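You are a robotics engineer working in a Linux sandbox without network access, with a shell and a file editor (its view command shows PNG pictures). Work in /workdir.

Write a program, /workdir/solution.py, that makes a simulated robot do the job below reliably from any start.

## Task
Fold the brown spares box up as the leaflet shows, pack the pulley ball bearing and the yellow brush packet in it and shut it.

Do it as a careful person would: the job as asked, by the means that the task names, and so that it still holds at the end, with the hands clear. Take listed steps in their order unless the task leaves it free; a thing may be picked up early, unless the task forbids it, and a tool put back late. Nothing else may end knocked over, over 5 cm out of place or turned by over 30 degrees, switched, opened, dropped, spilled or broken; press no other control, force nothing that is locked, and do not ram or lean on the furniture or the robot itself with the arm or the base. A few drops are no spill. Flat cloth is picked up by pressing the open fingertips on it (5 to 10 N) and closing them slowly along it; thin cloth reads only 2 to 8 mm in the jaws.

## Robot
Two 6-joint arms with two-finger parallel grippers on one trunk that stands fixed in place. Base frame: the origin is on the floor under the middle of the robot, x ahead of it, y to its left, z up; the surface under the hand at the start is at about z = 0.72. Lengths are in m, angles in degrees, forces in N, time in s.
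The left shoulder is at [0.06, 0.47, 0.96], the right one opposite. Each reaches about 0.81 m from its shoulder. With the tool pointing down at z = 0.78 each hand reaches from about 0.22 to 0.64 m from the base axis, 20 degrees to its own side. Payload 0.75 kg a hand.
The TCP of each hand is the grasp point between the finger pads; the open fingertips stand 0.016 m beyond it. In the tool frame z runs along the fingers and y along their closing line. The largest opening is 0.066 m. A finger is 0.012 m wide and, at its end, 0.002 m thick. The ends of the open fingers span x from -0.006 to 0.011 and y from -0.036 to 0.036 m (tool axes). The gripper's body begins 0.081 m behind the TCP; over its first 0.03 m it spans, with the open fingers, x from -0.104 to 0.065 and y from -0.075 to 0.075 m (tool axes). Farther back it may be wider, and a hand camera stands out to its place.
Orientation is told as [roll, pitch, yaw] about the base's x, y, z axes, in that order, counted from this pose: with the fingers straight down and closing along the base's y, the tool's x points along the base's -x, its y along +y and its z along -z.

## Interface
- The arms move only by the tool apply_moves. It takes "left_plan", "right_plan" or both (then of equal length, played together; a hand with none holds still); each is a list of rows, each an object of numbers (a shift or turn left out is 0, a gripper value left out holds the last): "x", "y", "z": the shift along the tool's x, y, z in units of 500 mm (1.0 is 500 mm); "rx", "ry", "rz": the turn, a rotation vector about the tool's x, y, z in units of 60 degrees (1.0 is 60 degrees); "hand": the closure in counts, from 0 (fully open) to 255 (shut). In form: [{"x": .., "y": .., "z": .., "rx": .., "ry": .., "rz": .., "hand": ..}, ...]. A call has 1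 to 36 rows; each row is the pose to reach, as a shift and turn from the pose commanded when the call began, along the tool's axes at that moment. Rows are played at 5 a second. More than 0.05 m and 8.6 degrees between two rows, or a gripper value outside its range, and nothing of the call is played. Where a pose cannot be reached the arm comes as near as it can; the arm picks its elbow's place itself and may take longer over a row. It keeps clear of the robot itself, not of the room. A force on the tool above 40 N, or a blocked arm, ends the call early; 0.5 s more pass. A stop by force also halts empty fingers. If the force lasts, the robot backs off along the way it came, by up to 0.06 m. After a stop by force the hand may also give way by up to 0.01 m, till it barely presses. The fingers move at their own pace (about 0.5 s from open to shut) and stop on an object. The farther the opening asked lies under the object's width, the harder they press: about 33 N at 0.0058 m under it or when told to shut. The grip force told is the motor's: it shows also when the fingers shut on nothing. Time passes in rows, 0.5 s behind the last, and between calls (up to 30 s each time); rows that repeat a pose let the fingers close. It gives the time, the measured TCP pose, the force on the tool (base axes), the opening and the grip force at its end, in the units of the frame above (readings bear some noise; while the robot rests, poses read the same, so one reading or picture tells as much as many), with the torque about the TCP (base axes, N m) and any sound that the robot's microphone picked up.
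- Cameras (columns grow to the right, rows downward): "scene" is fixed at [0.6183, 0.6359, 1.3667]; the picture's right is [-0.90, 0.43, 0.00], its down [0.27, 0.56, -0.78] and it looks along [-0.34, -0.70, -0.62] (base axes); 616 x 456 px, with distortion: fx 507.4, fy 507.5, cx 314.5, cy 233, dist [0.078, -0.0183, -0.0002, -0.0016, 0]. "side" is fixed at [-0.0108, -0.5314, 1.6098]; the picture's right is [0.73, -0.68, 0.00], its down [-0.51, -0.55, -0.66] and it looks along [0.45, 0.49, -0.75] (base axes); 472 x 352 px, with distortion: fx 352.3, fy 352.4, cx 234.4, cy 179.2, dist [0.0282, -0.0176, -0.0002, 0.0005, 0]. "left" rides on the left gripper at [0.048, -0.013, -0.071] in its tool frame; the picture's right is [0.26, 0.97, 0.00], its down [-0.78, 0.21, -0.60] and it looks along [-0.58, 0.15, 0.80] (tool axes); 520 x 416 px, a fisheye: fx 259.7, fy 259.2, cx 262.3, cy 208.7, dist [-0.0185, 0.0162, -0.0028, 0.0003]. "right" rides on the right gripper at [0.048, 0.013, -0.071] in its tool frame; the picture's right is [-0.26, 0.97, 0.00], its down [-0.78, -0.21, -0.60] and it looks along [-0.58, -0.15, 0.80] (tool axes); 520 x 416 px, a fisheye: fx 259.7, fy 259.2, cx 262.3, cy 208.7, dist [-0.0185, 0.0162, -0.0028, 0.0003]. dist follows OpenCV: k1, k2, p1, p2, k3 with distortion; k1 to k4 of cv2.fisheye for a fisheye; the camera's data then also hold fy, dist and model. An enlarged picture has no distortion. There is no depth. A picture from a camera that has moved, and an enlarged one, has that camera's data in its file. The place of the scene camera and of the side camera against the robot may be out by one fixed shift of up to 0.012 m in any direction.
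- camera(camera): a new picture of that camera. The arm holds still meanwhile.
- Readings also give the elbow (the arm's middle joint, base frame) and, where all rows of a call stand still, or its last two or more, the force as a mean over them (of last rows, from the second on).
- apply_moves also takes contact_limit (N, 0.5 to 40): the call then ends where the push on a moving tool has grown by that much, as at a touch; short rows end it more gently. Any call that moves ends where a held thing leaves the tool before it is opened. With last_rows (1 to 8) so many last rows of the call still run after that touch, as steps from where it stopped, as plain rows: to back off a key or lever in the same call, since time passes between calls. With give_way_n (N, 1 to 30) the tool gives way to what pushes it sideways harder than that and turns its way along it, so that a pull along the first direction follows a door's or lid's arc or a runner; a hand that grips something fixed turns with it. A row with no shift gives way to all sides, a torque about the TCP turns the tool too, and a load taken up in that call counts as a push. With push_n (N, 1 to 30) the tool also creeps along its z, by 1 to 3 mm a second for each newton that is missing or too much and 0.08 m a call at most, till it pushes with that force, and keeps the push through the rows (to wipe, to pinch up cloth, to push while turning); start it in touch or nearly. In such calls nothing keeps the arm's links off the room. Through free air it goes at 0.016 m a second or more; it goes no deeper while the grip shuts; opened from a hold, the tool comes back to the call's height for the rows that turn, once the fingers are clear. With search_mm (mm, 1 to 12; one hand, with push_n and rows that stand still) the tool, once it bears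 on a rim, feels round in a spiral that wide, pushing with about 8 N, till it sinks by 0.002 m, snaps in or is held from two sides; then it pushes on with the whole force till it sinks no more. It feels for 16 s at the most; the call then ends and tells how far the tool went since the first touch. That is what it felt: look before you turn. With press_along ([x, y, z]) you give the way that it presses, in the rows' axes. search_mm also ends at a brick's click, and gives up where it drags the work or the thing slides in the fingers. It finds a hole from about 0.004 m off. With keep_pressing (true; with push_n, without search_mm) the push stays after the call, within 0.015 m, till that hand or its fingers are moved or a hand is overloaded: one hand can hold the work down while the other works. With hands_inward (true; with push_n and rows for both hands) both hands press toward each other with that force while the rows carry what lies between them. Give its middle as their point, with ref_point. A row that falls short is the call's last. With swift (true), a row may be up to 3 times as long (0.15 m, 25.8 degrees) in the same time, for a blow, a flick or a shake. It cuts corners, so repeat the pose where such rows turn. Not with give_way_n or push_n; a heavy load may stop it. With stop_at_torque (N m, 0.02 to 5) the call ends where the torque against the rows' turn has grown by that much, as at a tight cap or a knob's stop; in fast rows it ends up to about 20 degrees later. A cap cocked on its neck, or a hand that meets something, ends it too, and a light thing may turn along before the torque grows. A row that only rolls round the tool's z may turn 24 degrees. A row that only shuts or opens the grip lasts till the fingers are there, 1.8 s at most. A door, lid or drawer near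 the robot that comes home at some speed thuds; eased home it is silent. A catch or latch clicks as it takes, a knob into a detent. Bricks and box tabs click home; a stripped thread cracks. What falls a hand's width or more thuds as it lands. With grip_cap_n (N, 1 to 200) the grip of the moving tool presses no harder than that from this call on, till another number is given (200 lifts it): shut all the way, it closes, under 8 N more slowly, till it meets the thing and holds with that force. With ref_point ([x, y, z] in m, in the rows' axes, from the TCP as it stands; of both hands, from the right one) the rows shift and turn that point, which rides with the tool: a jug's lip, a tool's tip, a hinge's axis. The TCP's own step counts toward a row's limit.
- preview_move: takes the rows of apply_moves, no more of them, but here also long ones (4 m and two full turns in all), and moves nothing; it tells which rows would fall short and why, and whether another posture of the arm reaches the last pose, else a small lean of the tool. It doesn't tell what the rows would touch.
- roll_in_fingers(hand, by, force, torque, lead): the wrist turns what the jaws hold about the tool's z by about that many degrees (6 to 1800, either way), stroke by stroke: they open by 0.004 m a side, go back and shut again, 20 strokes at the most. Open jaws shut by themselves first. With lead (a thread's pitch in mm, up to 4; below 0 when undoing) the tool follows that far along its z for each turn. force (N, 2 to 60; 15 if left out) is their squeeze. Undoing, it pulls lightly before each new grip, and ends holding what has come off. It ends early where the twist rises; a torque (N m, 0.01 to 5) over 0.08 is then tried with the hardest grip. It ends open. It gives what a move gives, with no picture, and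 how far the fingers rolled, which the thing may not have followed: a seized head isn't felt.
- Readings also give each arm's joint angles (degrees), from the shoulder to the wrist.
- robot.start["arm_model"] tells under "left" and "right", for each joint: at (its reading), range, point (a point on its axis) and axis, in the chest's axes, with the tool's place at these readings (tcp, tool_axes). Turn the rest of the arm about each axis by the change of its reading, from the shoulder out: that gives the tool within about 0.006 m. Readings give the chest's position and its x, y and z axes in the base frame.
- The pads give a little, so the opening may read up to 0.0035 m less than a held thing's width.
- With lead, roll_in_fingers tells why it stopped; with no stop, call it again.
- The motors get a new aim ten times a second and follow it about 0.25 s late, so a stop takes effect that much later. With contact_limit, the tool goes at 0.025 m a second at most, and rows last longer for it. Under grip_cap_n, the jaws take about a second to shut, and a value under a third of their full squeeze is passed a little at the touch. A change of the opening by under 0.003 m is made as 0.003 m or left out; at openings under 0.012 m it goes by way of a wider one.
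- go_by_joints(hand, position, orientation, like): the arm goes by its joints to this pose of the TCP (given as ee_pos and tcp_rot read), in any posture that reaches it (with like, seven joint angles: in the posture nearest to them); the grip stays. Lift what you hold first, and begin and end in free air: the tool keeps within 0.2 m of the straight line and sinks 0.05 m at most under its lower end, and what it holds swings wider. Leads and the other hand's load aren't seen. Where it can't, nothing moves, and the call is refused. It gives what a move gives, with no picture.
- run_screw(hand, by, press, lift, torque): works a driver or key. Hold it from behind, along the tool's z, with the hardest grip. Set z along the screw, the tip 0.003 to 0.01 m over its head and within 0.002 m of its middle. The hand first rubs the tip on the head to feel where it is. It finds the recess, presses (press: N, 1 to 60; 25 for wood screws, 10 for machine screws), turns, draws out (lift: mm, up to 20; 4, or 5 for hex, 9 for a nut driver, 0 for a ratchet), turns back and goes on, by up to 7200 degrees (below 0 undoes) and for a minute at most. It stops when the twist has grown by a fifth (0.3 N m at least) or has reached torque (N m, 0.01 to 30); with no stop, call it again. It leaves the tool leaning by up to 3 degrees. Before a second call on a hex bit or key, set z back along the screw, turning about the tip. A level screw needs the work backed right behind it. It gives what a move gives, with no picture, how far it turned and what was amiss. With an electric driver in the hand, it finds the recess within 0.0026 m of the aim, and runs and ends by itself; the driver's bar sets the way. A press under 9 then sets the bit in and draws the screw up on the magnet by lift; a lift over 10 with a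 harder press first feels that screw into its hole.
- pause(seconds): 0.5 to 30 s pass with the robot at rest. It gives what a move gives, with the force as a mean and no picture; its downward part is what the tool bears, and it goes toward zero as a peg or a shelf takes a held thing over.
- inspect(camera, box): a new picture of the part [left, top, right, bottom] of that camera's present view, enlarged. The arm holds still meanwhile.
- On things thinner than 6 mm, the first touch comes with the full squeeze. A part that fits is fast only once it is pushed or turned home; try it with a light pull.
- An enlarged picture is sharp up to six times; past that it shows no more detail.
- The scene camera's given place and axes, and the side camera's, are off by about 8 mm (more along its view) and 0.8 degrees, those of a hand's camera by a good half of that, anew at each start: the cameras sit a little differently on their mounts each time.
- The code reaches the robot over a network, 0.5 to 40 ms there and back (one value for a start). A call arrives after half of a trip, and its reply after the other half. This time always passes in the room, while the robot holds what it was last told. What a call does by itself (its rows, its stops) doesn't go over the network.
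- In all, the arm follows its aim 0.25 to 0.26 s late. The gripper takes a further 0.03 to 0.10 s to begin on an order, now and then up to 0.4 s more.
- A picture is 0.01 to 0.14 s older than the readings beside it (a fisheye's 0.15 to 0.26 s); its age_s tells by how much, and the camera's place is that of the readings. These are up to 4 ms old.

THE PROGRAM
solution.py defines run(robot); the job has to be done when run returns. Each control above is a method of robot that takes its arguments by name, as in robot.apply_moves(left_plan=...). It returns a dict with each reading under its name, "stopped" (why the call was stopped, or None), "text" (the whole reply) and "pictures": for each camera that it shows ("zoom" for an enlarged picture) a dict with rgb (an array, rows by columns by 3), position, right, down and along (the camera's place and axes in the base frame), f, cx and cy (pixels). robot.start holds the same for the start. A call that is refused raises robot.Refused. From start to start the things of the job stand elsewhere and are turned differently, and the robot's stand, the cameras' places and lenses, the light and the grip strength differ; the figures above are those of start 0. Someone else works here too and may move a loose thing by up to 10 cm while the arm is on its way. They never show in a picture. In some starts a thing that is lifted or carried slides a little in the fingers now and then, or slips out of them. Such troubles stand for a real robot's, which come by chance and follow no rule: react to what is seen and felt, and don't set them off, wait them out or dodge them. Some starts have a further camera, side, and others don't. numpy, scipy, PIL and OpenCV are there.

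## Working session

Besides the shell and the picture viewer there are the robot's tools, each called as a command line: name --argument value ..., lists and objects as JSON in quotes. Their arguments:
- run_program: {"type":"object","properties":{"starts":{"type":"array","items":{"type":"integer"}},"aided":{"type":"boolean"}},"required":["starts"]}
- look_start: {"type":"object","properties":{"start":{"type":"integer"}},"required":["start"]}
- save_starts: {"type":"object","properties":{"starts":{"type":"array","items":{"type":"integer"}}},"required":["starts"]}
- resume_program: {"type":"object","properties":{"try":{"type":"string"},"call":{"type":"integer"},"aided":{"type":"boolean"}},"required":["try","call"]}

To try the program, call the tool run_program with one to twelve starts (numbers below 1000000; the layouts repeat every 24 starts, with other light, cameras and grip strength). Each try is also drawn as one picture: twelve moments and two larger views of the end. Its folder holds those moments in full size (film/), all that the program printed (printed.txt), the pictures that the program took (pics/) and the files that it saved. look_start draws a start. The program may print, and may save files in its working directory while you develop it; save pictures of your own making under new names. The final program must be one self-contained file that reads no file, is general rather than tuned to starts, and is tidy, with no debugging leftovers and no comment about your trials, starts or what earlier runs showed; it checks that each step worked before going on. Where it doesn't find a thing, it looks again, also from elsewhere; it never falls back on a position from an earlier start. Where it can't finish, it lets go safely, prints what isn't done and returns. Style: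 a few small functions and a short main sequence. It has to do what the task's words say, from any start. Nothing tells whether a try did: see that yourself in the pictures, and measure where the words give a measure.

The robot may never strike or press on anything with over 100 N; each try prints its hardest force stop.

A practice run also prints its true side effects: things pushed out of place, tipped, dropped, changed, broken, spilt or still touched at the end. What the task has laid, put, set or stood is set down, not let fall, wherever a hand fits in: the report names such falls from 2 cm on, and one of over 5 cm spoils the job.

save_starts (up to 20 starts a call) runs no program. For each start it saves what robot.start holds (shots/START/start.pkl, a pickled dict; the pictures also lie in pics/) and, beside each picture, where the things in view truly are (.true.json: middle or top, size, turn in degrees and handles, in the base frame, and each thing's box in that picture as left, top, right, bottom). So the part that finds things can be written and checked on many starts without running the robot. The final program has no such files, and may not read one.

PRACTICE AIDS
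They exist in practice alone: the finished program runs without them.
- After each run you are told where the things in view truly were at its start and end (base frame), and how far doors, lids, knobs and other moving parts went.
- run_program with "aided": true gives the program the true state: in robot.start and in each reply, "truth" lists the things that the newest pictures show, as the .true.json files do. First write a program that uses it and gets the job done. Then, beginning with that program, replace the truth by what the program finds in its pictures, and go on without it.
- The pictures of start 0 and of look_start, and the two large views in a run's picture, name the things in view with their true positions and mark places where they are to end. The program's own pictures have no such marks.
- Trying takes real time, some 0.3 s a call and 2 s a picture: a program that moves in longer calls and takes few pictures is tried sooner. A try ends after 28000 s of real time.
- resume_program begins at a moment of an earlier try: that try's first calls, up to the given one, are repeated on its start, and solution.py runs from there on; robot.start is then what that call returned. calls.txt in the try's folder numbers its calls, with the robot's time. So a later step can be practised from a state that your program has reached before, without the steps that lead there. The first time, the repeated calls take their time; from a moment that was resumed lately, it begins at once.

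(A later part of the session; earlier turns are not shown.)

```bash
cd /workdir && cat src/a_geom.py src/b_arm.py
```

```text
"""Fold the spares box as the leaflet shows, pack the bearing and the packet, shut the lid.

Lengths are in mm, angles in degrees, forces in N; poses are 4x4 matrices.
The box frame has its origin on the table under the middle of the floor panel,
x towards the lid and y to the left.
"""
import re

import cv2
import numpy as np
from scipy.ndimage import gaussian_filter1d, maximum_filter1d
from scipy.optimize import least_squares
from scipy.spatial.transform import Rotation

X, Y, Z = np.eye(3)
DOWN = np.diag([-1.0, 1.0, -1.0])
TABLE = 720.0


class Trouble(Exception):
    """A step did not go as planned."""


# ---------------------------------------------------------------- geometry

def unit(v):
    return np.asarray(v, float) / np.linalg.norm(v)


def rot(axis, angle=1.0):
    return cv2.Rodrigues(np.asarray(axis, float) * np.radians(angle))[0]


def rotvec(R):
    return np.degrees(Rotation.from_matrix(R).as_rotvec())


def pose(position=(0, 0, 0), R=np.eye(3)):
    T = np.eye(4)
    T[:3, :3], T[:3, 3] = R, position
    return T


def inv(T):
    return pose(-T[:3, :3].T @ T[:3, 3], T[:3, :3].T)


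def apply(T, points):
    return np.asarray(points, float) @ T[:3, :3].T + T[:3, 3]


def about(point, axis, angle):
    R = rot(axis, angle)
    return pose(point - R @ point, R)


def nudged(T, d):
    """T shifted by d[:3] and turned about its own origin by the rotation vector d[3:]."""
    return pose(T[:3, 3] + d[:3], rot(d[3:]) @ T[:3, :3])


def gap(A, B):
    """The nudge that takes A to B."""
    return np.r_[B[:3, 3] - A[:3, 3], rotvec(B[:3, :3] @ A[:3, :3].T)]


def between(A, B, count):
    return [nudged(A, gap(A, B) * share) for share in np.linspace(0, 1, count)]


def up(T, height):
    return nudged(T, np.r_[0, 0, height, 0, 0, 0])


def heading(T):
    return np.degrees(np.arctan2(T[1, 0], T[0, 0]))


def on_table(x, y, heading):
    return pose([x, y, TABLE], rot(Z, heading))


def from_axes(position_m, axes):
    U, _, V = np.linalg.svd(np.array(axes).T)
    return pose(1000 * np.array(position_m), U @ V)


def leaning(towards, tilt, spin=0):
    """Tool orientation with the hand leaning by tilt towards a heading.

    With spin 0 or 180 the jaws close along that heading, with 90 or -90 across it."""
    return rot(Z, towards) @ rot(Y, tilt) @ rot(Z, spin - 90) @ DOWN


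def arc(radius, angle):
    return radius * np.cos(np.radians(angle)), radius * np.sin(np.radians(angle))


# ---------------------------------------------------------------- arms

JOINTS = [0, 1, 3, 4, 5, 6]                           # the third reading is a dummy
STIFFNESS = np.array([45, 265, 227, 50, 90, 10.0])    # N m / rad
FRICTION = np.array([0.15, 0.82, 0.44, 0.15, 0.22, 0.18])  # lag of a moving joint, degrees
SAG = np.array([0, 2.3, 1.85, 0, 0, 0]) / 1000        # degrees per mm of lever to the wrist
SINK = np.array([0, 0.55, 0.05, 0, 0, 0])             # how far the joints sink after a stop
WIDE = 66.0
FINGERTIP = np.array([2.0, 0, 16])
HAND_CORNERS = np.array([(x, y, z) for xs, ys, zs in (((-22, 22), (-75, 75), (-111, -81)),
                                                      ((-122, 65), (-25, 25), (-150, -90)))
                         for x in xs for y in ys for z in zs])
PLATFORM = 190, 835                                   # front and top of the robot's own deck
NO_FORCE = np.zeros(3)
PARK = np.array([25, -5, 110, 0, 75, 0.0])


class Arm:
    """One arm: its kinematics, its calibration and what it was last told."""

    def __init__(self, start, name):
        model = start["arm_model"][name]
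        chest = from_axes(start["chest position"], start["chest axes"])
        self.name, self.side = name, 1 if name == "left" else -1
        self.zero = np.array(model["at"])[JOINTS]
        self.limits = np.array(model["range"])[JOINTS].T
        self.points = apply(chest, 1000 * np.array(model["point"])[JOINTS])
        self.axes = [chest[:3, :3] @ unit(model["axis"][j]) for j in JOINTS]
        self.tool = chest @ from_axes(model["tcp"], model["tool_axes"])
        self.offset = np.zeros(6)      # true joint angles less their readings
        self.mount = np.eye(4)         # true camera pose in the frame of the reported one
        self.unsure = True             # of the pose that the motors hold
        self.read(start)
        self.camera = inv(self.reported) @ camera_pose(start["pictures"][name])
        self.reset(self.reported)

    def chain(self, q):
        """Tool pose, and point and axis of each joint, at the angles q."""
        T, points, axes = np.eye(4), [], []
        for point, axis, turn in zip(self.points, self.axes, q - self.zero):
            points.append(apply(T, point))
            axes.append(T[:3, :3] @ axis)
            T = T @ about(point, axis, turn)
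        return T @ self.tool, np.array(points), np.array(axes)

    def forward(self, q):
        return self.chain(np.asarray(q, float))[0]

    def solve(self, T, q):
        """Joint angles for the pose T, found from the guess q, and the miss in mm."""
        weight = np.array([1, 1, 1, 3.5, 3.5, 3.5])
        for _ in range(50):
            F, points, axes = self.chain(q)
            miss = gap(F, T) * weight
            if np.linalg.norm(miss) < 0.02:
                break
            J = np.c_[np.radians(np.cross(axes, F[:3, 3] - points)), axes] * weight
            step = np.linalg.solve(J @ J.T + 0.003 * np.eye(6), J @ miss)
            q = np.clip(q + step * min(1, 20 / np.abs(step).max()), *self.limits)
        return q, np.linalg.norm(miss)

    def posture(self, T):
        """The least twisted joint angles that reach T, or None."""
        found = [self.solve(T, np.array([50.0, 35, 85, roll, pitch, spin]))
                 for roll, pitch in ((0, 45), (80, 45), (-80, 45), (0, -45)) for spin in (-90, 90)]
        found = [q for q, miss in found if miss < 0.5]
        return min(found, key=lambda q: 1.3 * abs(q[3]) + 0.3 * abs(q[5]) + 60 * (q[4] < 0), default=None)

    def ease(self, poses):
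        """The least margin, in about degrees, that the arm keeps on its way through the poses."""
        q, margins = self.posture(poses[0]), []
        for T in poses if q is not None else ():
            q, miss = self.solve(T, q)
            x, _, z = apply(T, HAND_CORNERS).T
            deck = np.maximum(x - PLATFORM[0], z - PLATFORM[1]).min()
            margins += [*(q - self.limits[0]), *(self.limits[1] - q), abs(q[4]) - 10, (q[2] - 40) / 2,
                        deck / 2, 50 - 50 * miss]
        return min(margins, default=-999)

    def read(self, reply):
        R = Rotation.from_euler("xyz", reply[self.name + "_tcp_rot"], degrees=True).as_matrix()
        self.reported = pose(1000 * np.array(reply[self.name + "_ee_pos"]), R @ DOWN)
        self.angles = np.array(reply[self.name + "_joint angles"])[JOINTS]
        self.opening = 1000 * reply[self.name + "_opening"]

    @property
    def pose(self):
        """Where the tool truly is."""
        return self.forward(self.angles + self.offset)

    def reset(self, sent):
        """Start planning afresh from the readings; sent is the pose that the motors hold."""
        self.sent, self.goal_q, self.goal = sent, self.angles + self.offset, self.pose
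        self.drift, self.force, self.jaws = np.zeros(6), NO_FORCE, self.opening

    def command(self, q, force):
        """The pose to send so that the soft joints come to q while the fingertips exert force."""
        self.drift = np.clip(self.drift + (q - self.goal_q) / 0.12, -1, 1)
        self.goal_q, self.force = q, force
        self.goal, points, axes = self.chain(q)
        torque = np.cross(axes, apply(self.goal, FINGERTIP) - points) @ force / 1000
        sag = SAG * (np.cross(axes, points[4] - points) @ -Z)
        give = np.degrees(torque / STIFFNESS) + FRICTION * self.drift - sag
        return self.forward(q - self.offset + give)

    def line(self, targets, force=NO_FORCE, step=20, turn=6, least=1):
        """Commands for straight moves through the targets, with the force ramped over the first."""
        commands = []
        for target in np.reshape(targets, (-1, 4, 4)):
            begin, force_before = self.goal, self.force
            d = gap(begin, target)
            n = int(max(least, np.ceil(np.linalg.norm(d[:3]) / step), np.ceil(np.linalg.norm(d[3:]) / turn)))
            for share in np.arange(1, n + 1) / n:
                q, miss = self.solve(nudged(begin, d * share), self.goal_q)
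                if miss > 4:
                    raise Trouble(f"the {self.name} arm cannot reach {target[:3, 3].round()}")
                commands.append(self.command(q, force_before + (force - force_before) * share))
        return commands

    def swing(self, q):
        """Commands for a move through free air, straight in the joints."""
        if q is None:
            raise Trouble(f"the {self.name} arm cannot reach its place")
        begin, share = self.goal_q, np.linspace(0, 1, 9)
        path = [self.forward(begin + (q - begin) * s) for s in share]
        steps = np.array([gap(a, b) for a, b in zip(path, path[1:])]).reshape(-1, 2, 3)
        n = int(1 + max(8 * (np.linalg.norm(steps, axis=2) / [30, 6.5]).max(), np.abs(q - begin).max() / 10))
        return [self.command(begin + (q - begin) * (i + 1) / n, NO_FORCE) for i in range(n)]


def short_steps(begin, poses):
    """The poses, with more put in between wherever one row could not make the step."""
    rows = []
    for a, b in zip([begin, *poses], poses):
        d = gap(a, b)
        rows += between(a, b, 2 + int(max(np.linalg.norm(d[:3]) / 45, np.linalg.norm(d[3:]) / 8.3)))[1:]
    return rows


class Hands:
    """The two arms and the calls that move them."""

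    def __init__(self, robot):
        self.robot, self.clicks = robot, 0
        self.left, self.right = self.arms = Arm(robot.start, "left"), Arm(robot.start, "right")

    def other(self, arm):
        return self.left if arm is self.right else self.right

    def wait(self, seconds):
        if seconds:
            self.take(self.robot.pause(seconds=seconds))

    def take(self, reply):
        self.clicks += (reply.get("heard") or "").count("click")
        for arm in self.arms:
            arm.read(reply)
        return reply

    def jump(self, arm, q):
        """Go to the joint angles q with the robot's own planner; this also fixes the commanded pose."""
        T = arm.forward(q - arm.offset)
        rpy = Rotation.from_matrix(T[:3, :3] @ DOWN).as_euler("xyz", degrees=True)
        self.take(self.robot.go_by_joints(hand=arm.name, position=(T[:3, 3] / 1000).tolist(),
                                          orientation=rpy.tolist(), like=np.insert(q, 2, 0).tolist()))
        arm.reset(T)
        arm.unsure = False

    def play(self, commands, **options):
        """Play lists of commanded poses, given per arm, together."""
        while any(commands.values()):
            commands = {arm: short_steps(arm.sent, poses or [arm.sent]) for arm, poses in commands.items()}
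            count, plans = min(36, max(map(len, commands.values()))), {}
            for arm, poses in commands.items():
                poses += poses[-1:] * (count - len(poses))
                steps = [gap(np.eye(4), inv(arm.sent) @ T) / [500, 500, 500, 60, 60, 60] for T in poses[:count]]
                closure = float(np.clip(255 * (1 - arm.jaws / WIDE), 0, 255))
                plans[arm.name + "_plan"] = [dict(zip(("x", "y", "z", "rx", "ry", "rz"), s.tolist()), hand=closure)
                                             for s in steps]
                arm.sent = poses[count - 1]
            stopped = self.take(self.robot.apply_moves(**plans, **options))["stopped"]
            if stopped:
                count = int(re.search(r"row (\d+)|$", stopped)[1] or count) - 1
                for arm in self.arms:
                    commands.setdefault(arm, [arm.sent] * (count + 1))
                    arm.sent, arm.unsure = arm.forward(arm.angles - SINK), True
                if "left the tool" not in stopped:      # card giving way between the jaws is no trouble
                    for arm in self.arms:
                        arm.reset(arm.sent)
                    raise Trouble(stopped)
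            commands = {arm: poses[count:] for arm, poses in commands.items()}

    def move(self, arm, targets, force=NO_FORCE, **pace):
        return self.play({arm: arm.line(targets, np.asarray(force, float), **pace)})

    def grip(self, arm, opening, cap=200):
        arm.jaws = opening
        self.play({arm: [arm.sent] * 4}, grip_cap_n=cap)
        return arm.opening

    def picture(self, arm):
        """A picture from the hand's camera and the true pose of that camera."""
        self.wait(0.5)
        picture = self.robot.camera(camera=arm.name)["pictures"][arm.name]
        q = arm.solve(camera_pose(picture) @ inv(arm.camera), arm.angles)[0]
        return dict(picture, q=q, pose=arm.forward(q + arm.offset) @ arm.camera @ arm.mount)


def fingertip_at(point, R, finger=0, opening=0):
    """Tool pose that puts a fingertip at point; finger is +1 or -1 for one jaw, 0 for the middle."""
    return pose(point - R @ (FINGERTIP + finger * opening / 2 * Y), R)
```

```bash
cd /workdir && cat src/c_vision.py src/d_skills.py
```

```text
# ---------------------------------------------------------------- the blank

HALF = 1.5   # half the card's thickness, and the height of the creases


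def panel_table():
    """name: (parent, a point on the crease, crease axis, convex outline when flat)."""
    def across(u0, v0, u1, v1):
        return [(u0, v0), (u0, -v0), (u1, -v1), (u1, v1)]

    panels = {
        "floor": (None, (0, 0), X, across(-61.5, 81.5, 61.5, 81.5)),
        "front": ("floor", (-61.5, 0), Y, across(-100.6, 82.9, -61.5, 82.9)),
        "rim": ("front", (-100.6, 0), Y, across(-107.4, 79, -100.6, 79)),
        "inner": ("rim", (-107.4, 0), Y, across(-144, 75.8, -107.4, 78.6)),
        "back": ("floor", (61.5, 0), -Y, across(61.5, 81.5, 100.6, 81.5)),
        "lid": ("back", (100.6, 0), -Y, across(100.6, 78.2, 213.5, 78.2)),
        "flap": ("lid", (213.5, 0), -Y, across(213.5, 72.7, 244.5, 60.8))}
    for s, side in ((1, "left "), (-1, "right ")):
        for name, parent, (u, v), axis, outline in (
                ("side", "floor", (0, 81.5), s * X, [(-58.5, 120.6), (-58.5, 81.5), (58.5, 81.5), (58.5, 120.6)]),
                ("front ear", side + "side", (-58.2, 0), Y,
                 [(-108.2, 108.4), (-108.2, 84.8), (-58.2, 84.8), (-58.2, 118.7), (-88.1, 118.7)]),
                ("back ear", side + "side", (58.2, 0), -Y,
                 [(58.2, 119), (58.2, 85.3), (104.2, 85.3), (104.2, 109), (84.3, 119)]),
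                ("wing", "lid", (0, 77), s * X, [(106.6, 77), (207, 77), (194.9, 108.6), (140.8, 108.6),
                                                 (128.7, 102.3), (118.7, 95.7), (111.8, 89.4), (107.8, 83.5)]),
                ("tab", "inner", (0, 0), Y, [(-146.8, 60.3), (-146.8, 29.5), (-144, 27.5), (-144, 62.1)])):
            panels[side + name] = (parent, (u, s * v), axis, [(a, s * b) for a, b in outline[::s]])
    return panels


PANELS = panel_table()


def panel_frames(angles):
    """Pose of every panel in the box frame, for crease angles given by name."""
    frames = {None: np.eye(4)}
    for name, (parent, point, axis, _) in PANELS.items():
        angle = angles.get(name, 0)
        frames[name] = frames[parent] @ about(np.array([*point, HALF]), axis, angle) if angle else frames[parent]
    return np.array([frames[name] for name in PANELS])


def outlines():
    """Points along the outlines (panel, place, direction, outward normal) and each panel's half planes."""
    samples, planes = [], []
    for index, (_, _, _, outline) in enumerate(PANELS.values()):
        corners = np.array(outline)
        edges = np.roll(corners, -1, 0) - corners
        lengths = np.linalg.norm(edges, axis=1)
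        along = edges / lengths[:, None]
        outward = np.c_[along[:, 1], -along[:, 0]]
        planes.append((outward, (outward * corners).sum(1)))
        for corner, edge, count, a, o in zip(corners, edges, (lengths / 5).astype(int), along, outward):
            samples += [[index, *(corner + edge * (k + 0.5) / count), HALF, *a, 0, *o, 0] for k in range(count)]
    samples = np.array(samples)
    return samples[:, 0].astype(int), samples[:, 1:4], samples[:, 4:7], samples[:, 7:], planes


OWNER, SPOTS, ALONG, OUTWARD, PLANES = outlines()


def placed(frames, points):
    return np.einsum("nij,nj->ni", frames[:, :3, :3], points) + frames[:, :3, 3]


def first_hit(frames, eye, points, grow=0.0):
    """The share of the way from eye to each point at which the ray first meets card (inf if never)."""
    share = np.full(len(points), np.inf)
    for frame, (normals, limits) in zip(frames, PLANES):
        local = inv(frame)
        origin = apply(local, eye)
        rays = apply(local, points) - origin
        t = (HALF + np.sign(origin[2] - HALF) * HALF - origin[2]) / (rays[:, 2] + 1e-9)
        inside = ((origin[:2] + t[:, None] * rays[:, :2]) @ normals.T <= limits + grow).all(1)
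        share = np.where(inside & (t > 0), np.minimum(share, t), share)
    return share


# ---------------------------------------------------------------- pictures

def camera_pose(picture):
    return from_axes(picture["position"], [picture["right"], picture["down"], picture["along"]])


def project(picture, camera, points):
    """Pixels of points in a hand camera's fisheye picture."""
    p = apply(inv(camera), points)
    radius = np.hypot(p[..., 0], p[..., 1]) + 1e-9
    theta = np.arctan2(radius, p[..., 2])
    scale = theta * np.polyval([*picture["dist"][::-1], 1], theta ** 2) / radius
    return p[..., :2] * scale[..., None] * [picture["f"], picture["fy"]] + [picture["cx"], picture["cy"]]


def sample(image, pixels):
    return cv2.remap(image, pixels[..., 0].astype("f4"), pixels[..., 1].astype("f4"), cv2.INTER_LINEAR)


def cardness(rgb):
    """An image that is bright on card and about zero on the blue table, lit or shaded."""
    red, blue = rgb[..., 0].astype("f4"), rgb[..., 2].astype("f4")
    table = (blue > 1.15 * red) & (blue > 50)
    return red - (np.median(red[table] / blue[table]) if table.sum() > 200 else 0.7) * blue


def find_edges(picture, camera, angles, reach):
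    """Match outline points to edges in the picture: their panels, places, pixel normals and pixels."""
    all_frames = panel_frames(angles)
    frames, eye, spots = all_frames[OWNER], camera[:3, 3], SPOTS.copy()
    view = eye - placed(frames, spots)
    distance = np.linalg.norm(view, axis=1)
    facing = (view * frames[:, :3, 2]).sum(1) / distance
    spots[:, 2] += np.sign(facing) * HALF
    points = placed(frames, spots)
    pixels = project(picture, camera, points)
    tangent = project(picture, camera, placed(frames, spots + 0.1 * ALONG)) - pixels
    normal = np.c_[-tangent[:, 1], tangent[:, 0]] / np.linalg.norm(tangent, axis=1)[:, None]
    per_mm = ((project(picture, camera, placed(frames, spots + OUTWARD)) - pixels) * normal).sum(1)
    normal *= np.sign(per_mm)[:, None]
    ok = (np.abs(facing) > 0.15) & (pixels > 6).all(1) & (pixels < np.array(picture["rgb"].shape[1::-1]) - 6).all(1)
    ok &= first_hit(all_frames, eye, points, 1) > 1 - 4 / distance
    for px in (1.5, 5):
        beyond = spots + OUTWARD * np.minimum(px / (np.abs(per_mm) + 1e-6), 15)[:, None]
        ok &= np.isinf(first_hit(all_frames, eye, placed(frames, beyond)))
    owner, spots, pixels, normal = OWNER[ok], spots[ok], pixels[ok], normal[ok]
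    if not ok.any():
        return owner, spots, normal, pixels
    s = np.arange(-reach - 8, reach + 8.1, 0.5)
    lines = pixels[:, None] + normal[:, None] * s[:, None]
    if "card" not in picture:
        picture["card"] = cardness(picture["rgb"])
    card, rgb = sample(picture["card"], lines), sample(picture["rgb"].astype("f4"), lines)
    slope = -gaussian_filter1d(card, 1.6, axis=1, order=1)
    blue = (rgb[..., 2] > 1.08 * rgb[..., 0]) & (rgb[..., 2] > 35)
    inside, outside = np.roll(card, 5, 1), np.roll(card, -5, 1)
    good = (inside > 20) & (outside < 0.4 * inside) & np.roll(maximum_filter1d(blue, 9, axis=1), -9, 1)
    good &= (np.abs(s) <= reach) & (slope == maximum_filter1d(slope, 3, axis=1)) & (slope > 0.05 * inside)
    score = np.where(good, slope / np.maximum(inside, 20) / (1 + np.abs(s) / reach), 0)
    rows, best = np.arange(len(score)), np.clip(score.argmax(1), 1, len(s) - 2)
    a, b, c = (slope[rows, best + k] for k in (-1, 0, 1))
    shift = s[best] + 0.25 * (a - c) / np.minimum(a - 2 * b + c, -1e-6)
    ok = score[rows, best] > 0
    return owner[ok], spots[ok], normal[ok], (pixels + normal * shift[:, None])[ok]


def fit(picture, box, angles, loose={}, box_doubt=(3, 2), camera_doubt=(0.6, 0.2), reaches=(12, 7, 4)):
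    """Fit the box's place, the camera's pose and the loose creases (name: doubt) to a picture."""
    doubt = np.r_[np.repeat(box_doubt, (2, 1)), np.repeat(camera_doubt, 3), list(loose.values())]

    def state(x):
        d = x * doubt
        moved = nudged(box, np.r_[d[:2], 0, 0, 0, d[2]])
        changed = {name: angles.get(name, 0) + turn for name, turn in zip(loose, d[9:])}
        return moved, inv(moved) @ nudged(picture["pose"], d[3:9]), {**angles, **changed}

    def misses(x):
        _, camera, now = state(x)
        return ((project(picture, camera, placed(panel_frames(now)[owner], spots)) - pixels) * normal).sum(1)

    x = np.zeros(len(doubt))
    for reach in reaches:
        owner, spots, normal, pixels = find_edges(picture, *state(x)[1:], reach)
        for scale in reach / np.array([3, 4.5, 6, 7.5]):
            miss = misses(x)
            J = np.array([(misses(x + 1e-3 * e) - miss) / 1e-3 for e in np.eye(len(x))])
            weight = 1 / (1 + (miss / scale) ** 2) ** 2 / (4 * scale ** 2 + 1)
            knowledge = (J * weight) @ J.T + np.eye(len(x))
            x = x - np.linalg.solve(knowledge, J @ (weight * miss) + x)
    good = np.abs(misses(x)) < 1
    moved, camera, now = state(x)
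    left = np.sqrt(np.diag(np.linalg.inv(knowledge))) * doubt
    return dict(box=moved, camera=camera, angles=now, doubt=dict(zip(loose, left[9:])), box_doubt=left[:3],
                points=placed(panel_frames(now)[owner], spots)[good], owner=owner[good], normal=normal[good],
                pixels=pixels[good])


def calibrate(arms, shots, box):
    """Find joint offsets, camera mounts and the box's place from (arm, picture, fit) of the flat blank."""
    doubt = np.r_[np.tile([1, 1, 1, 2.5, 2.5, 2.5, 4, 4, 4, 0.6, 0.6, 0.6], 2), 30, 30, 10]

    def install(x):
        d = x * doubt
        for arm, part in zip(arms, (d[:12], d[12:24])):
            arm.offset, arm.mount = part[:6], nudged(np.eye(4), part[6:])
        return nudged(box, np.r_[d[24:26], 0, 0, 0, d[26]])

    def misses(x):
        into_box = inv(install(x))
        for arm, picture, found in shots:
            camera = into_box @ arm.forward(picture["q"] + arm.offset) @ arm.camera @ arm.mount
            yield ((project(picture, camera, found["points"]) - found["pixels"]) * found["normal"]).sum(1)

    x = least_squares(lambda x: np.concatenate([m * 4 / np.sqrt(len(m)) for m in misses(x)] + [x]),
                      np.zeros(len(doubt)), method="lm", xtol=1e-3, ftol=1e-3).x
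    spread = [np.sqrt(np.mean(m ** 2)) for m in misses(x)]
    return install(x), spread


# ---------------------------------------------------------------- handling the card

LEAN = 40       # of a hand that works under a panel or keeps out of the other's way
SPREAD = 50     # opening of the working hand; its upper finger stays clear of the panel
FRICTION_ON_TABLE = 0.65


def arrive(hands, goals, jaws):
    """Swing the hands to poses in free air; a hand with no goal goes to its resting place."""
    for arm in hands.arms:
        if arm.unsure:
            hands.jump(arm, arm.goal_q)
        arm.jaws = jaws.get(arm, arm.jaws)
    hands.play({arm: arm.swing(arm.posture(goals[arm]) if arm in goals else PARK) for arm in hands.arms})


def pressing_pose(point, towards, tilt=LEAN):
    """Shut fingertips on flat card at a point, the hand leaning towards a heading."""
    R = leaning(towards, tilt, 90)
    return fingertip_at(np.r_[point[:2], TABLE + 2.5 + 7 * np.sin(np.radians(tilt))], R)


def press(hands, poses, force=15):
    hands.play({arm: arm.line(up(T, 8)) + arm.line(T, step=3) + arm.line(T, -force * Z, least=3)
                for arm, T in poses.items()})


def let_go(hands, arms, height=60):
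    hands.play({arm: arm.line([T := arm.goal], least=2) + arm.line(up(T, 6), step=3) + arm.line(up(T, height))
                for arm in arms})


class Stroke:
    """One fingertip moving in the upright plane across a crease: x outwards from the crease, z up."""

    def __init__(self, hands, arm, frame, spin, tilt=LEAN, opening=SPREAD, outer=True):
        self.hands, self.arm, self.frame, self.tilt, self.opening = hands, arm, frame, tilt, opening
        self.R, self.finger = leaning(0, tilt, spin), 1 if (spin == 0) == outer else -1

    def at(self, x, z):
        return self.frame @ fingertip_at(np.array([x, 0, z]), self.R, self.finger, self.opening)

    def go(self, *steps, **pace):
        """Each step is (x, z) or (x, z, force along x, force along z); a pressing other hand braces against it."""
        holder = self.hands.other(self.arm)
        commands = {self.arm: [], holder: []}
        for x, z, *force in steps:
            fx, fz = force or (0, 0)
            rows = self.arm.line(self.at(x, z), self.frame[:3, :3] @ [fx, 0, fz], **pace)
            brace = holder.force[2] * Z - fx / 2 * self.frame[:3, 0] * (holder.force[2] < 0)
            commands[self.arm] += rows
            commands[holder] += holder.line(holder.goal, brace, least=len(rows))
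        self.hands.play(commands)

    def tip(self):
        return apply(inv(self.frame) @ self.arm.pose, FINGERTIP + self.finger * self.opening / 2 * Y)

    def rub_up(self, width, pivot, end, push, lift):
        """Press on the cut edge of card that lies flat and take it along, till its crease keeps a bend."""
        radius = width - pivot
        for _ in range(5):
            self.go((width + 6, 12))
            self.go((width + 5, 0), (width + 5, 0, 0, -4), step=3, least=2)
            foot = np.array([pivot, min(self.tip()[2], 2)])
            self.go((width + 5, foot[1] + 0.3), (width, foot[1] + 0.3, -8, 0), least=4)
            steps = [(*(foot + arc(radius, a)), *np.add(arc(-min(push, 8 + a), a), arc(lift * min(1, a / 12), a + 90)))
                     for a in np.degrees(np.r_[1:12:1.5, 13:np.radians(end) * radius:2.5] / radius)]
            self.go(*steps)
            miss = np.linalg.norm(self.tip() - [steps[-1][0], 0, steps[-1][1]])
            print('   rubbed', foot.round(1), self.tip().round(1), np.round(steps[-1], 1), self.hands.robot.angles())
            self.go(foot + arc(radius + 12, end), least=3)
            self.go((width + 14, radius))
            if miss < 14:
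                return

    def push_over(self, width, end, dwell):
        """From behind a panel's raised edge, bend it to the angle end and keep it there while the crease sets."""
        def behind(angle):
            x, z = np.subtract(arc(width, angle), arc(9, max(90 - self.tilt, angle))) + arc(HALF, angle - 90)
            return x, max(z + HALF, 6 if angle < 90 else 0)

        angles = np.linspace(800 / width, end, int(end * width / 250))
        self.arm.jaws = self.opening
        self.go((width + 10, 20), least=3)
        self.go((width + 3, 6), step=5)
        self.go(*[(*behind(a), *np.add(arc(min(4, 150 / width), a + 90), arc(-3 * (a < 55), a))) for a in angles])
        self.hands.wait(dwell)
        self.go(*[behind(a) for a in angles[::-2] if a > 45], (width + 10, 25), (width + 20, 70))


def fold_panel(job, name, worker, crease, width, hold, end, spin, dwell=8, pivot=0):
    """Fold a panel that lies on the table; crease is (u, v, outward heading) in the box frame."""
    hands, holder = job.hands, job.hands.other(worker)
    frame = job.box @ pose([*crease[:2], 0], rot(Z, crease[2]))
    steep, stroke = Stroke(hands, worker, frame, spin, 15, 30), Stroke(hands, worker, frame, spin, 25)
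    held = pressing_pose(apply(job.box, [*hold[:2], 0]), heading(frame) + 180, hold[2])
    arrive(hands, {holder: up(held, 60), worker: steep.at(width + 20, 70)}, {holder: 0, worker: steep.opening})
    press(hands, {holder: held}, 20)
    steep.rub_up(width, pivot, *((85, 8, 3) if pivot else (58, 13, 5.5) if name == 'flap' else (58, 11, 4)))
    job.note("rubbed", worker)
    stroke.push_over(width, end, dwell)
    let_go(hands, [holder])


def on_panel(job, name, angles):
    return job.box @ panel_frames(angles)[list(PANELS).index(name)]


def easiest(options):
    """Of options (arm, poses, ...), the one that its arm runs through with most to spare."""
    margins = [arm.ease(poses) for arm, poses, *_ in options]
    if max(margins) < 0:
        raise Trouble("no hand can get there")
    return options[int(np.argmax(margins))]


def fold_ear(job, worker, ear, end, dwell=10):
    """Pinch an ear of a raised side and turn it about its crease."""
    hands, holder, side = job.hands, job.hands.other(worker), PANELS[ear][0]
    (u, _), (_, v) = PANELS[ear][1], PANELS[side][1]
    turns = np.linspace(job.angles.get(ear, 0), end, 26)
    options = []
    for spin in (0, 180):
        upright = job.box @ fingertip_at(np.array([u + 34 * np.sign(u), v, 26]), leaning(90, 0, spin))
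        grasp = inv(on_panel(job, side, {side: 90})) @ upright
        options.append((worker, [on_panel(job, ear, {side: 86, ear: a}) @ grasp for a in turns]))
    path = easiest(options)[1]
    held = pressing_pose(apply(job.box, [-85 * np.sign(u), 0, 0]), 90 * holder.side)
    arrive(hands, {holder: up(held, 60), worker: up(path[0], 45)}, {holder: 0, worker: 36})
    press(hands, {holder: held}, 12)
    hands.move(worker, path[0], step=10)
    job.note("pinch %.1f" % hands.grip(worker, 0), worker)
    hands.move(worker, path, turn=7.5)
    job.note("ear", worker)
    hands.wait(dwell)
    hands.move(worker, [T for T, a in zip(path, turns) if a > 85][::-1], turn=7.5)
    hands.grip(worker, 24)
    hands.move(worker, up(worker.goal, 45), step=10)
    let_go(hands, [holder])


def shift_box(job, goal):
    """Slide the box to a goal by one of its raised sides."""
    hands, options = job.hands, []
    for side, v in (("left side", 82), ("right side", -82)):
        for tilt in (0, 18, -18) if job.angles.get(side, 0) > 70 else ():
            for spin in (90, -90):
                grasp = fingertip_at(np.array([tilt, v, 22]), leaning(0, tilt, spin))
                options += [(arm, [B @ grasp for B in between(job.box, goal, 5)]) for arm in hands.arms]
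    arm, path = easiest(options)
    arrive(hands, {arm: up(path[0], 50)}, {arm: 36})
    hands.move(arm, path[0], step=10)
    job.note("pinch %.1f" % hands.grip(arm, 0), arm)
    hands.move(arm, path, step=10, turn=4)
    hands.grip(arm, 30)
    hands.move(arm, up(path[-1], 50), step=10)
    job.box = goal


def roll_wall(job, worker, spin):
    """Roll the inner wall over the ears and squeeze it home."""
    hands, holder = job.hands, job.hands.other(worker)
    stroke = Stroke(hands, worker, job.box @ pose([-61.5, 0, 0], rot(Z, 180)), spin, tilt=0, opening=50, outer=False)
    held = pressing_pose(apply(job.box, [45, 0, 0]), heading(job.box))
    arrive(hands, {holder: up(held, 60), worker: stroke.at(75, 110)}, {holder: 0, worker: 50})
    press(hands, {holder: held})
    stroke.go((75, 50), step=10)
    job.note("behind", worker)
    for step in ((40, 58, -3, 0), (15, 64, -4, 0), (-5, 66, -5, 0), (-20, 62, -4, -2), (-33, 52, -3, -4), (-37, 42, -1, -5),
                 (-36, 32, 0, -5), (-32, 22, 0, -4)):
        stroke.go(step, step=5)
        job.note(str(step), worker)
    for opening, z in ((40, 18), (30, 15), (20, 14), (10, 14)):
        worker.jaws = stroke.opening = opening
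        stroke.go((3 - opening if opening < 40 else -28, z), least=4)
        job.note("op %d" % opening, worker)
    hands.grip(worker, 0)
    job.note("squeezed", worker)
    hands.grip(worker, 30)
    hands.move(worker, up(worker.goal, 60), step=10)
    let_go(hands, [holder])
```

```bash
cd /workdir && cat dev/dbg.py dev/common.py dev/lid.py dev/e20.py dev/e21.py dev/e22.py dev/e12.py dev/e15.py dev/e8.py
```

```text
import pickle, json, time, contextlib, traceback
np.set_printoptions(suppress=True,linewidth=200)
TRUTHNAME={'front':'front wall','rim':'wall top','inner':'inner wall','back':'back wall','lid':'lid','flap':'lid flap'}
for w in('left ','right '): TRUTHNAME.update({w+'side':w+'side',w+'front ear':w+'front ear',w+'back ear':w+'back ear',w+'wing':w+'lid wing'})
def short(n): return ''.join(w[0] for w in n.split()).upper() if ' ' in n else n
def anyproject(p,T,P):
    if p.get('model')=='fisheye': return project(p,T,P)
    c=apply(inv(T),P); z=np.maximum(c[...,2],1); x,y=c[...,0]/z,c[...,1]/z
    if 'dist' in p:
        k1,k2,p1,p2,k3=p['dist']; r2=np.minimum(x*x+y*y,2); g=1+k1*r2+k2*r2**2+k3*r2**3
        x,y = x*g+2*p1*x*y+p2*(r2+2*x*x), y*g+p1*(r2+2*y*y)+2*p2*x*y
    return np.stack([p['f']*x+p['cx'], p.get('fy',p['f'])*y+p['cy']],-1)
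def truth_box(tr):
    b=tr['brown spares box']; return on_table(b['centre'][0]*1000,b['centre'][1]*1000,b['yaw']+90),{n:tr[t]['now'] for n,t in TRUTHNAME.items() if t in tr}
def xyh(B): return np.r_[B[:2,3],rotvec(B[:3,:3])[2]].round(1)
class Spy:
    """wraps the robot: keeps truth, pictures and a call count"""
    def __init__(s,robot):
        s.r=robot; s.start=robot.start; s.Refused=robot.Refused; s.truth={}; s.pics=[]; s.n=0; s.log=[]; s.hands=None; s.note(robot.start,'start',{}); s.marks={}
    def note(s,r,name,kw):
        for t in r.get('truth',[]): s.truth[t['name'].replace('brown spares box ','')]=t
        s.last=r if 'left_ee_pos' in r else s.last
        s.log.append(dict({k:v for k,v in r.items() if k not in('pictures','truth')},call=name,plan={a.name:(a.goal_q-a.offset,a.drift.copy(),0,np.array(a.force)) for a in s.hands.arms} if s.hands else None))
        for k in r:
            if 'sound' in k or 'short' in k or 'hear' in k or 'micro' in k or (k=='stopped' and r[k]): print('  * call',s.n,k,r[k])
        if name in('camera','inspect'):
            for c,p in r['pictures'].items():
                d=dict(p,cam=kw['camera'],n=s.n,truth=dict(s.truth),zoom=name=='inspect')
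                if s.hands:
                    d['tool']={a.name:a.pose for a in s.hands.arms}; d['opening']={a.name:a.opening for a in s.hands.arms}
                    for a in s.hands.arms:
                        if a.name==kw['camera'] and name=='camera':
                            d['q']=a.solve(camera_pose(p)@inv(a.camera),a.angles)[0]; d['pose']=a.forward(d['q']+a.offset)@a.camera@a.mount
                s.pics.append(d)
    def __getattr__(s,name):
        def call(**kw):
            r=getattr(s.r,name)(**kw); s.n+=1; s.note(r,name,kw); return r
        return call
    def zoom(s,cam,P,size):
        p=s.start['pictures'].get(cam) or s.first['pictures'].get(cam)
        if p is None: return
        T=camera_pose(p); c=anyproject(p,T,P); w=size*p['f']/np.linalg.norm(P-T[:3,3])/2; H,W=p['rgb'].shape[:2]; h=w*H/W
        c=np.clip(c,[w,h],[W-w,H-h]); s.inspect(camera=cam,box=[int(v) for v in(c[0]-w,c[1]-h,c[0]+w,c[1]+h)])
    def angles(s): return ' '.join('%s=%.0f'%(short(n),a) for n,a in truth_box(s.truth)[1].items() if abs(a)>=0.5) if s.truth else ''
    def state(s,arm,tag='',B=None):
        R=np.eye(3) if B is None else B[:3,:3]
        e=R.T@(apply(arm.pose,FINGERTIP)-apply(arm.goal,FINGERTIP)); t=s.truth.get('brown spares box')
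        print('#%d'%s.n,tag,arm.name[0],'err',e.round(1),'F',(R.T@s.last[arm.name+'_force']).round(0),'op %.1f'%arm.opening,s.angles(),'box',(xyh(truth_box(s.truth)[0]),t['tilt']) if t else '')
    def mark(s,name,**extra):
        s.marks[name]=pickle.dumps(dict(arms=[a.__dict__ for a in s.hands.arms],truth=s.truth,n=s.n,**extra)); print('MARK',name,'call',s.n)
def resume(robot,run,name):
    """state of an earlier run at a mark; use with resume_program"""
    import glob
    d=pickle.load(open(glob.glob('/workdir/runs/%03d_*'%run)[0]+'/data.pkl','rb')); m=pickle.loads(d['marks'][name])
    h=Hands.__new__(Hands); h.robot=robot; h.arms=[]; h.clicks=0
    for a in m['arms']:
        arm=Arm.__new__(Arm); arm.unsure=True; arm.__dict__.update(a); h.arms.append(arm)
    h.left,h.right=h.arms; robot.hands=h; robot.first=d['start']; robot.truth={**m['truth'],**robot.truth}; robot.n=m['n']
    return h,m
VIEWS=np.array([[47,23,111,59,20,-99],[58,57,45,-28,64,-103],[44,54,49,49,87,9],[40,20,106,22,76,30],[43,23,114,69,32,91],[62,55,45,-26,78,124],[67,31,97,-67,45,16]],float)
def setup(robot):
    h=robot.hands=Hands(robot)
    for a in h.arms: h.jump(a,PARK)
    box=truth_box(robot.truth)[0]; shots=[]
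    for a in h.arms:
        for q in VIEWS:
            h.play({a:a.swing(q)}); p=h.picture(a)
            f=fit(p,box,{},box_doubt=(.1,.1),camera_doubt=(12,4),reaches=(30,20,12,7,4,2.5))
            if len(f['points'])>40: shots.append((a,p,f))
        h.play({a:a.swing(PARK)})
    box,spread=calibrate(h.arms,shots,truth_box(robot.truth)[0])
    print([len(f['points']) for _,_,f in shots],np.round(spread,1),xyh(box),xyh(truth_box(robot.truth)[0]))
    for a in h.arms:
        print(a.offset.round(2),gap(np.eye(4),a.mount).round(1)); a.goal_q=a.goal_q+a.offset; a.goal=a.forward(a.goal_q)
    robot.mark('cal',box=box)
    return h,box

class TrueJob:
    def __init__(s,robot,run,mark):
        s.robot=robot; s.hands,m=resume(robot,run,mark); s.box=m['box']; s.fix=m.get('fix',s.box@inv(truth_box(m['truth'])[0])); s.look()
        for a in s.hands.arms: a.side=1 if a.name=='left' else -1
    def look(s): B,s.angles=truth_box(s.robot.truth); s.box=s.fix@B
    def note(s,tag,arm): s.robot.state(arm,tag,s.box)
    def mark(s,name): s.robot.mark(name,box=s.box,fix=s.fix)
    def zoom(s,size=330): s.robot.zoom('scene',apply(s.box,[30,0,20]),size); s.look(); print('zoom',s.robot.angles(),xyh(s.box))
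def on_lid(back,lid,s,out=HALF):
    return np.add(arc(39.1,back),arc(s,back+lid))+arc(out,back+lid-90)+(0,HALF)
def lid(job,spin=0,hspin=90,say=lambda t:0):
    h=hands=job.hands; L,R=h.arms
    frame=job.box@pose([61.5,0,0]); steep=Stroke(h,L,frame,spin,30,66); s=Stroke(h,L,frame,spin,40,66)
    T=job.box@fingertip_at(np.array([-15,-82,27]),leaning(180,40,hspin))
    arrive(h,{R:up(T,50),L:steep.at(180,70)},{R:30,L:66}); h.move(R,T,step=10); h.grip(R,0); h.move(R,T,-12*Z,least=3); say('held')
    steep.go((172,20),(160,6),step=8); steep.go((157,0),(157,0,0,-4),step=3,least=2); steep.go((157,.5),(152,.5,-7,0),least=4); say('touch')
    for part in(np.r_[.5:5:.7,5:20:1.5],np.r_[20:32:2.],np.r_[32:45:2.]):
        steep.go(*[(*arc(152-a*a/500,a),*np.add(arc(-7+a/9,a),arc(min(2,a/3),a+90))) for a in part]); say('rub')
    steep.go(arc(170,42),least=3); s.go((185,40)); say('released')
    s.go((160,7),step=8)
    for part in(((0,10),(8,11),(20,14)),((36,20),(51,28)),((64,36),(75,45))):
        s.go(*[(*np.maximum(on_lid(b,l,113,2)-arc(15,max(50,b+l)),(-999,7)),*np.add(arc(2.5,b+l+90),arc(1.5,b+l))) for b,l in part],step=8); say('under')
    s.go(*[on_lid(b,l,98,2) for b,l in((60,35),(45,26))],on_lid(30,16,98,8),step=10); say('rest')
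    return s
def shut(job,s,say=lambda t:0):
    h=hands=job.hands; L,R=h.arms; b0,l0=job.angles.get('back',38),job.angles.get('lid',19)
    s.go(on_lid(b0,l0,98,10),on_lid(b0,l0,62,10),on_lid(b0,l0,62,2),step=8); say('seated')
    for b,l,t in((55,l0+5,40),(68,l0+11,40),(78,36,35)):
        s.R=leaning(0,t,0 if s.finger>0 else 180); s.go((*on_lid(b,l,64,2),*arc(2.5,b+l+90)),step=6); say('shut')
    T=R.goal; h.move(R,T,least=2); h.grip(R,24); h.move(R,[T@pose([0,0,-25]),T@pose([0,0,-70])],step=10); say('holder off')
    for b,l,t in((84,45,30),(88,54,30),(87,63,25),(85,75,20),(85,82,15),(90,84,15),(90,90,15)):
        s.R=leaning(0,t,0 if s.finger>0 else 180); s.go((*on_lid(b,l,64,2),-2,-4),step=4); say('shut')
    s.go((*on_lid(90,90,64,1),0,-15),least=4); say('press')
def unbend(job,arm,name,grasp_uv,towards,target,spin):
    h=job.hands
    up90=job.box@fingertip_at(np.array([*grasp_uv,16]),leaning(towards,0,spin)); g=inv(on_panel(job,name,{name:90}))@up90
    at=lambda a: on_panel(job,name,{name:a})@g
    a0=job.angles[name]; arrive(h,{arm:up(at(a0),45)},{arm:30}); h.move(arm,at(a0),step=10)
    for a in range(target-14 if target>80 else target-33,20,-4):
        h.grip(arm,0); h.move(arm,[at(x) for x in np.linspace(job.angles[name],a,6)]); job.look(); lo=job.angles[name]
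        h.move(arm,[at(x) for x in np.linspace(a,target,4)]); h.grip(arm,24); job.look(); print(name,a,lo,job.angles[name],job.angles['lid'],job.angles['back'])
        if job.angles[name]<target+1.5: break
    h.move(arm,up(arm.goal,50))
def sayer(job):
    robot=job.robot; L=job.hands.left
    def say(t):
        job.look(); a=job.angles; F=job.box@pose([61.5,0,0]); tip=apply(inv(F)@L.pose,FINGERTIP+L.opening/2*Y); rel=rot(Y,a['back']+a['lid'])@(tip-np.insert(on_lid(a['back'],0,0,0),1,0))
        print('#%d'%robot.n,t,'tip',tip.round(),'on lid',rel[[0,2]].round(),[round(a[k]) for k in('back','lid','flap','left wing','right wing','left back ear','right back ear','left side','right side')],(F[:3,:3].T@robot.last['left_force']).round(),xyh(job.box).round(),robot.truth['brown spares box']['tilt'])
    return say
def tuck(job,s,say):
    h=job.hands; L,R=h.arms; b0,l0=job.angles['back'],job.angles['lid']
    def go(b,l,t,op=66,d=62,f=(-2,-4),**k):
        s.R=leaning(0,t,0); s.opening=L.jaws=op; s.go((*on_lid(b,l,d,2),*f),**dict(dict(step=4),**k)); say('%d %d %d %d'%(b,l,t,op))
    s.go(on_lid(b0,l0,98,10),on_lid(b0,l0,66,10),on_lid(b0,l0,66,2),step=8)
    for b,l,t in((60,l0+5,40),(80,l0+11,40),(90,28,35),(90,36,35)):
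        s.R=leaning(0,t,0); s.go((*on_lid(b,l,68,2),*arc(3.5,b+l+90)),step=6); say('a')
    go(84,42,30,d=66)
    T=R.goal; h.move(R,T,least=2); h.grip(R,24); h.move(R,[T@pose([0,0,-25]),T@pose([0,0,-70])],step=10); say('holder off')
    job.look(); s.frame=job.box@pose([61.5,0,0])
    go(86,48,25,d=66); go(89,56,15,d=64); job.look(); s.frame=job.box@pose([61.5,0,0]); go(89,68,-3); job.mark('ready')
    go(89,68,-3,58,least=4); go(89,68,-3,52,least=4); go(89,68,-3,48,least=4); go(89,73,-6,49); go(89,77,-8,50); job.zoom(200)
    go(89,77,-8,64,least=4); go(90,78,10,64); go(90,84,12,64,f=(-5,-10)); go(90,90,12,64,f=(-8,-15))
def main(robot):
    job=TrueJob(robot,46,'raised'); h=job.hands; L,R=h.arms
    say=sayer(job); s=Stroke(h,L,job.box@pose([61.5,0,0]),0,40,66)
    tuck(job,s,say); job.mark('pressed'); h.wait(3); say('dwell')
    h.move(L,up(L.goal,5),step=3); say('up5'); h.move(L,up(L.goal,100)); say('up'); arrive(h,{},{}); say('end')
def main(robot):
    job=TrueJob(robot,47,'ready'); h=job.hands; L,R=h.arms
    say=sayer(job); s=Stroke(h,L,job.box@pose([61.5,0,0]),0,40,66); fz=[-8]
    def go(b,l,t,op=66,d=60,fx=-2,n=1,**k):
        s.R=leaning(0,t,0); s.opening=L.jaws=op; P=on_lid(b,l,d,2)
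        for i in range(n):
            s.go((*P,fx,fz[0]),**dict(dict(step=4,least=3),**k)); fz[0]=float(np.clip(fz[0]-0.8*(s.tip()[2]-P[1]),-25,0))
        say('%d %d %d %d fz %.0f'%(b,l,t,op,fz[0]))
    go(90,67,0,n=2); go(90,68,0,54); go(90,73,-2,54,n=2); go(90,78,-2,54,n=2); job.mark('in')
    go(90,78,0,66); go(90,80,12); go(90,84,15,n=2); go(90,88,15,n=2); go(90,92,15,n=2)
    job.mark('pressed'); h.wait(3); say('dwell')
    h.move(L,L.goal,least=3); say('slack'); h.move(L,up(L.goal,8),step=3); say('up8'); h.move(L,up(L.goal,130)); say('up'); h.wait(10); say('end'); job.zoom(250)
def main(robot):
    job=TrueJob(robot,48,'pressed'); h=job.hands; L,R=h.arms
    say=sayer(job)
    for i in range(5): h.wait(30)
    say('dwell'); h.move(L,up(L.goal,8),step=3); say('up8'); h.move(L,up(L.goal,130)); say('up'); h.wait(10); say('end')
def main(robot):
    job=TrueJob(robot,28,'front'); h=hands=job.hands; L,R=h.arms; worker=R; holder=L; spin=180
    stroke = Stroke(hands, worker, job.box @ pose([-61.5, 0, 0], rot(Z, 180)), spin, tilt=0, opening=50, outer=False)
    held = pressing_pose(holder, apply(job.box, [45, 0, 0]))
    arrive(hands, {holder: up(held, 60), worker: stroke.at(75, 110)}, {holder: 0, worker: 50})
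    press(hands, {holder: held})
    def say(t):
        job.look(); print(t,stroke.tip().round(1),[job.angles[k] for k in('front','rim','inner','left front ear','left side')],np.round(robot.last['right_force']),R.opening,robot.last['right_gripper_force'],robot.truth['brown spares box']['tilt'])
    stroke.go((75, 50), step=10)
    stroke.go((40, 58, -3, 0), (15, 64, -4, 0), (-5, 66, -4, 0), (-20, 62, -4, -2), (-33, 52, -3, -3), (-37, 42, -1, -4),step=6); say('over')
    for step in ((-37, 31, 0, -4), (-33, 21, 0, -3)):
        stroke.go(step, step=5); say(step)
    for opening, z in ((36, 19), (28, 13), (22, 10), (16, 8)):
        worker.jaws = stroke.opening = opening
        stroke.go((2 - opening, z), least=4); say(opening)
    stroke.opening=12; worker.jaws=0; stroke.go((-10,8),least=6); say('shut')
    job.zoom(200)
    P=apply(stroke.frame,[-4,0,8]); T=worker.goal
    for a in (8,0,-6,0):
        hands.move(worker,about(P,stroke.frame[:3,1],a)@T,turn=2); say('roll %d'%a)
    hands.grip(worker, 30); say('open')
    hands.move(worker, up(worker.goal, 60), step=10)
    let_go(hands, [holder]); h.picture(R); arrive(h,{},{}); job.zoom(250); job.mark('rolled')
def pack(job,arm,name,v,yaw):
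    h=job.hands; t=job.robot.truth[name]; p=apply(job.fix,np.array(t['centre'])*1000)
    y0=0 if yaw is None else (t['yaw']+90)%180-90
    at=lambda p,z,y: fingertip_at(np.array([p[0],p[1],TABLE+z]),leaning(y+90,0,0))
    g=apply(job.box,[3,v,0]); y1=(heading(job.box)+(90 if yaw is None else 0)+90)%180-90
    if yaw is not None: y1=min((y1,y1-180,y1+180),key=lambda y:abs(y-y0))
    arrive(h,{arm:at(p,60,y0)},{arm:66}); h.move(arm,at(p,4,y0),step=10); print('grip',h.grip(arm,0,cap=20),y0,y1)
    h.move(arm,[at(p,53,y0),at(g,53,y1)],step=20); h.move(arm,at(g,7,y1),step=6); job.note('packed',arm); h.grip(arm,min(66,arm.opening+14)); h.move(arm,at(g,70,y1))
def main(robot):
    job=TrueJob(robot,32,'s3'); h=hands=job.hands; L,R=h.arms
    shift_box(job,on_table(275,80,-12)); job.zoom()
    fold_panel(job,'right wing',R,(168,-77,-90),31.6,(160,40,30),160,0); job.look(); job.note('rw',R)
    fold_panel(job,'left wing',L,(168,77,90),31.6,(160,-20,32),160,0); job.look(); job.note('lw',L)
    shift_box(job,on_table(335,-25,85)); job.zoom()
    fold_panel(job,'flap',L,(213.5,20,0),31,(120,-28,28),168,0); job.look(); job.note('flap',L)
    job.mark('flap')
    pack(job,L,'pulley ball bearing',35,None); pack(job,R,'yellow brush packet',-35,0)
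    arrive(h,{},{}); job.zoom(); job.mark('packed')
def park(job,arm,name,spot,yaw):
    h=job.hands; t=job.robot.truth[name]; p=apply(job.fix,np.array(t['centre'])*1000)
    if yaw is None: yaw=(t['yaw']+90)%180-90
    at=lambda p,z: fingertip_at(np.array([p[0],p[1],TABLE+z]),leaning(yaw+90,0,0))
    arrive(h,{arm:at(p,60)},{arm:66}); h.move(arm,at(p,4),step=10); print('grip',h.grip(arm,0,cap=20))
    h.move(arm,[at(p,12),at(spot,12),at(spot,4)],step=15); job.note('parked',arm); h.grip(arm,66); h.move(arm,at(spot,60))
def main(robot):
    job=TrueJob(robot,19,'parked'); h=job.hands; L,R=h.arms
    fold_panel(job,'left side',L,(0,81.5,90),39.1,(0,0),142,0); job.look(); job.note('left',L)
    fold_panel(job,'right side',R,(0,-81.5,-90),39.1,(0,0),142,180); job.look(); job.note('right',R)
    shift_box(job,L,on_table(370,0,0)); job.zoom()
    job.mark('sides')
    for a in(L,R):
        for f in(1,0): fold_ear(job,a,f,150); job.look(); job.note('done',a); h.picture(a)
    arrive(h,{},{}); job.zoom(); job.mark('ears')
```

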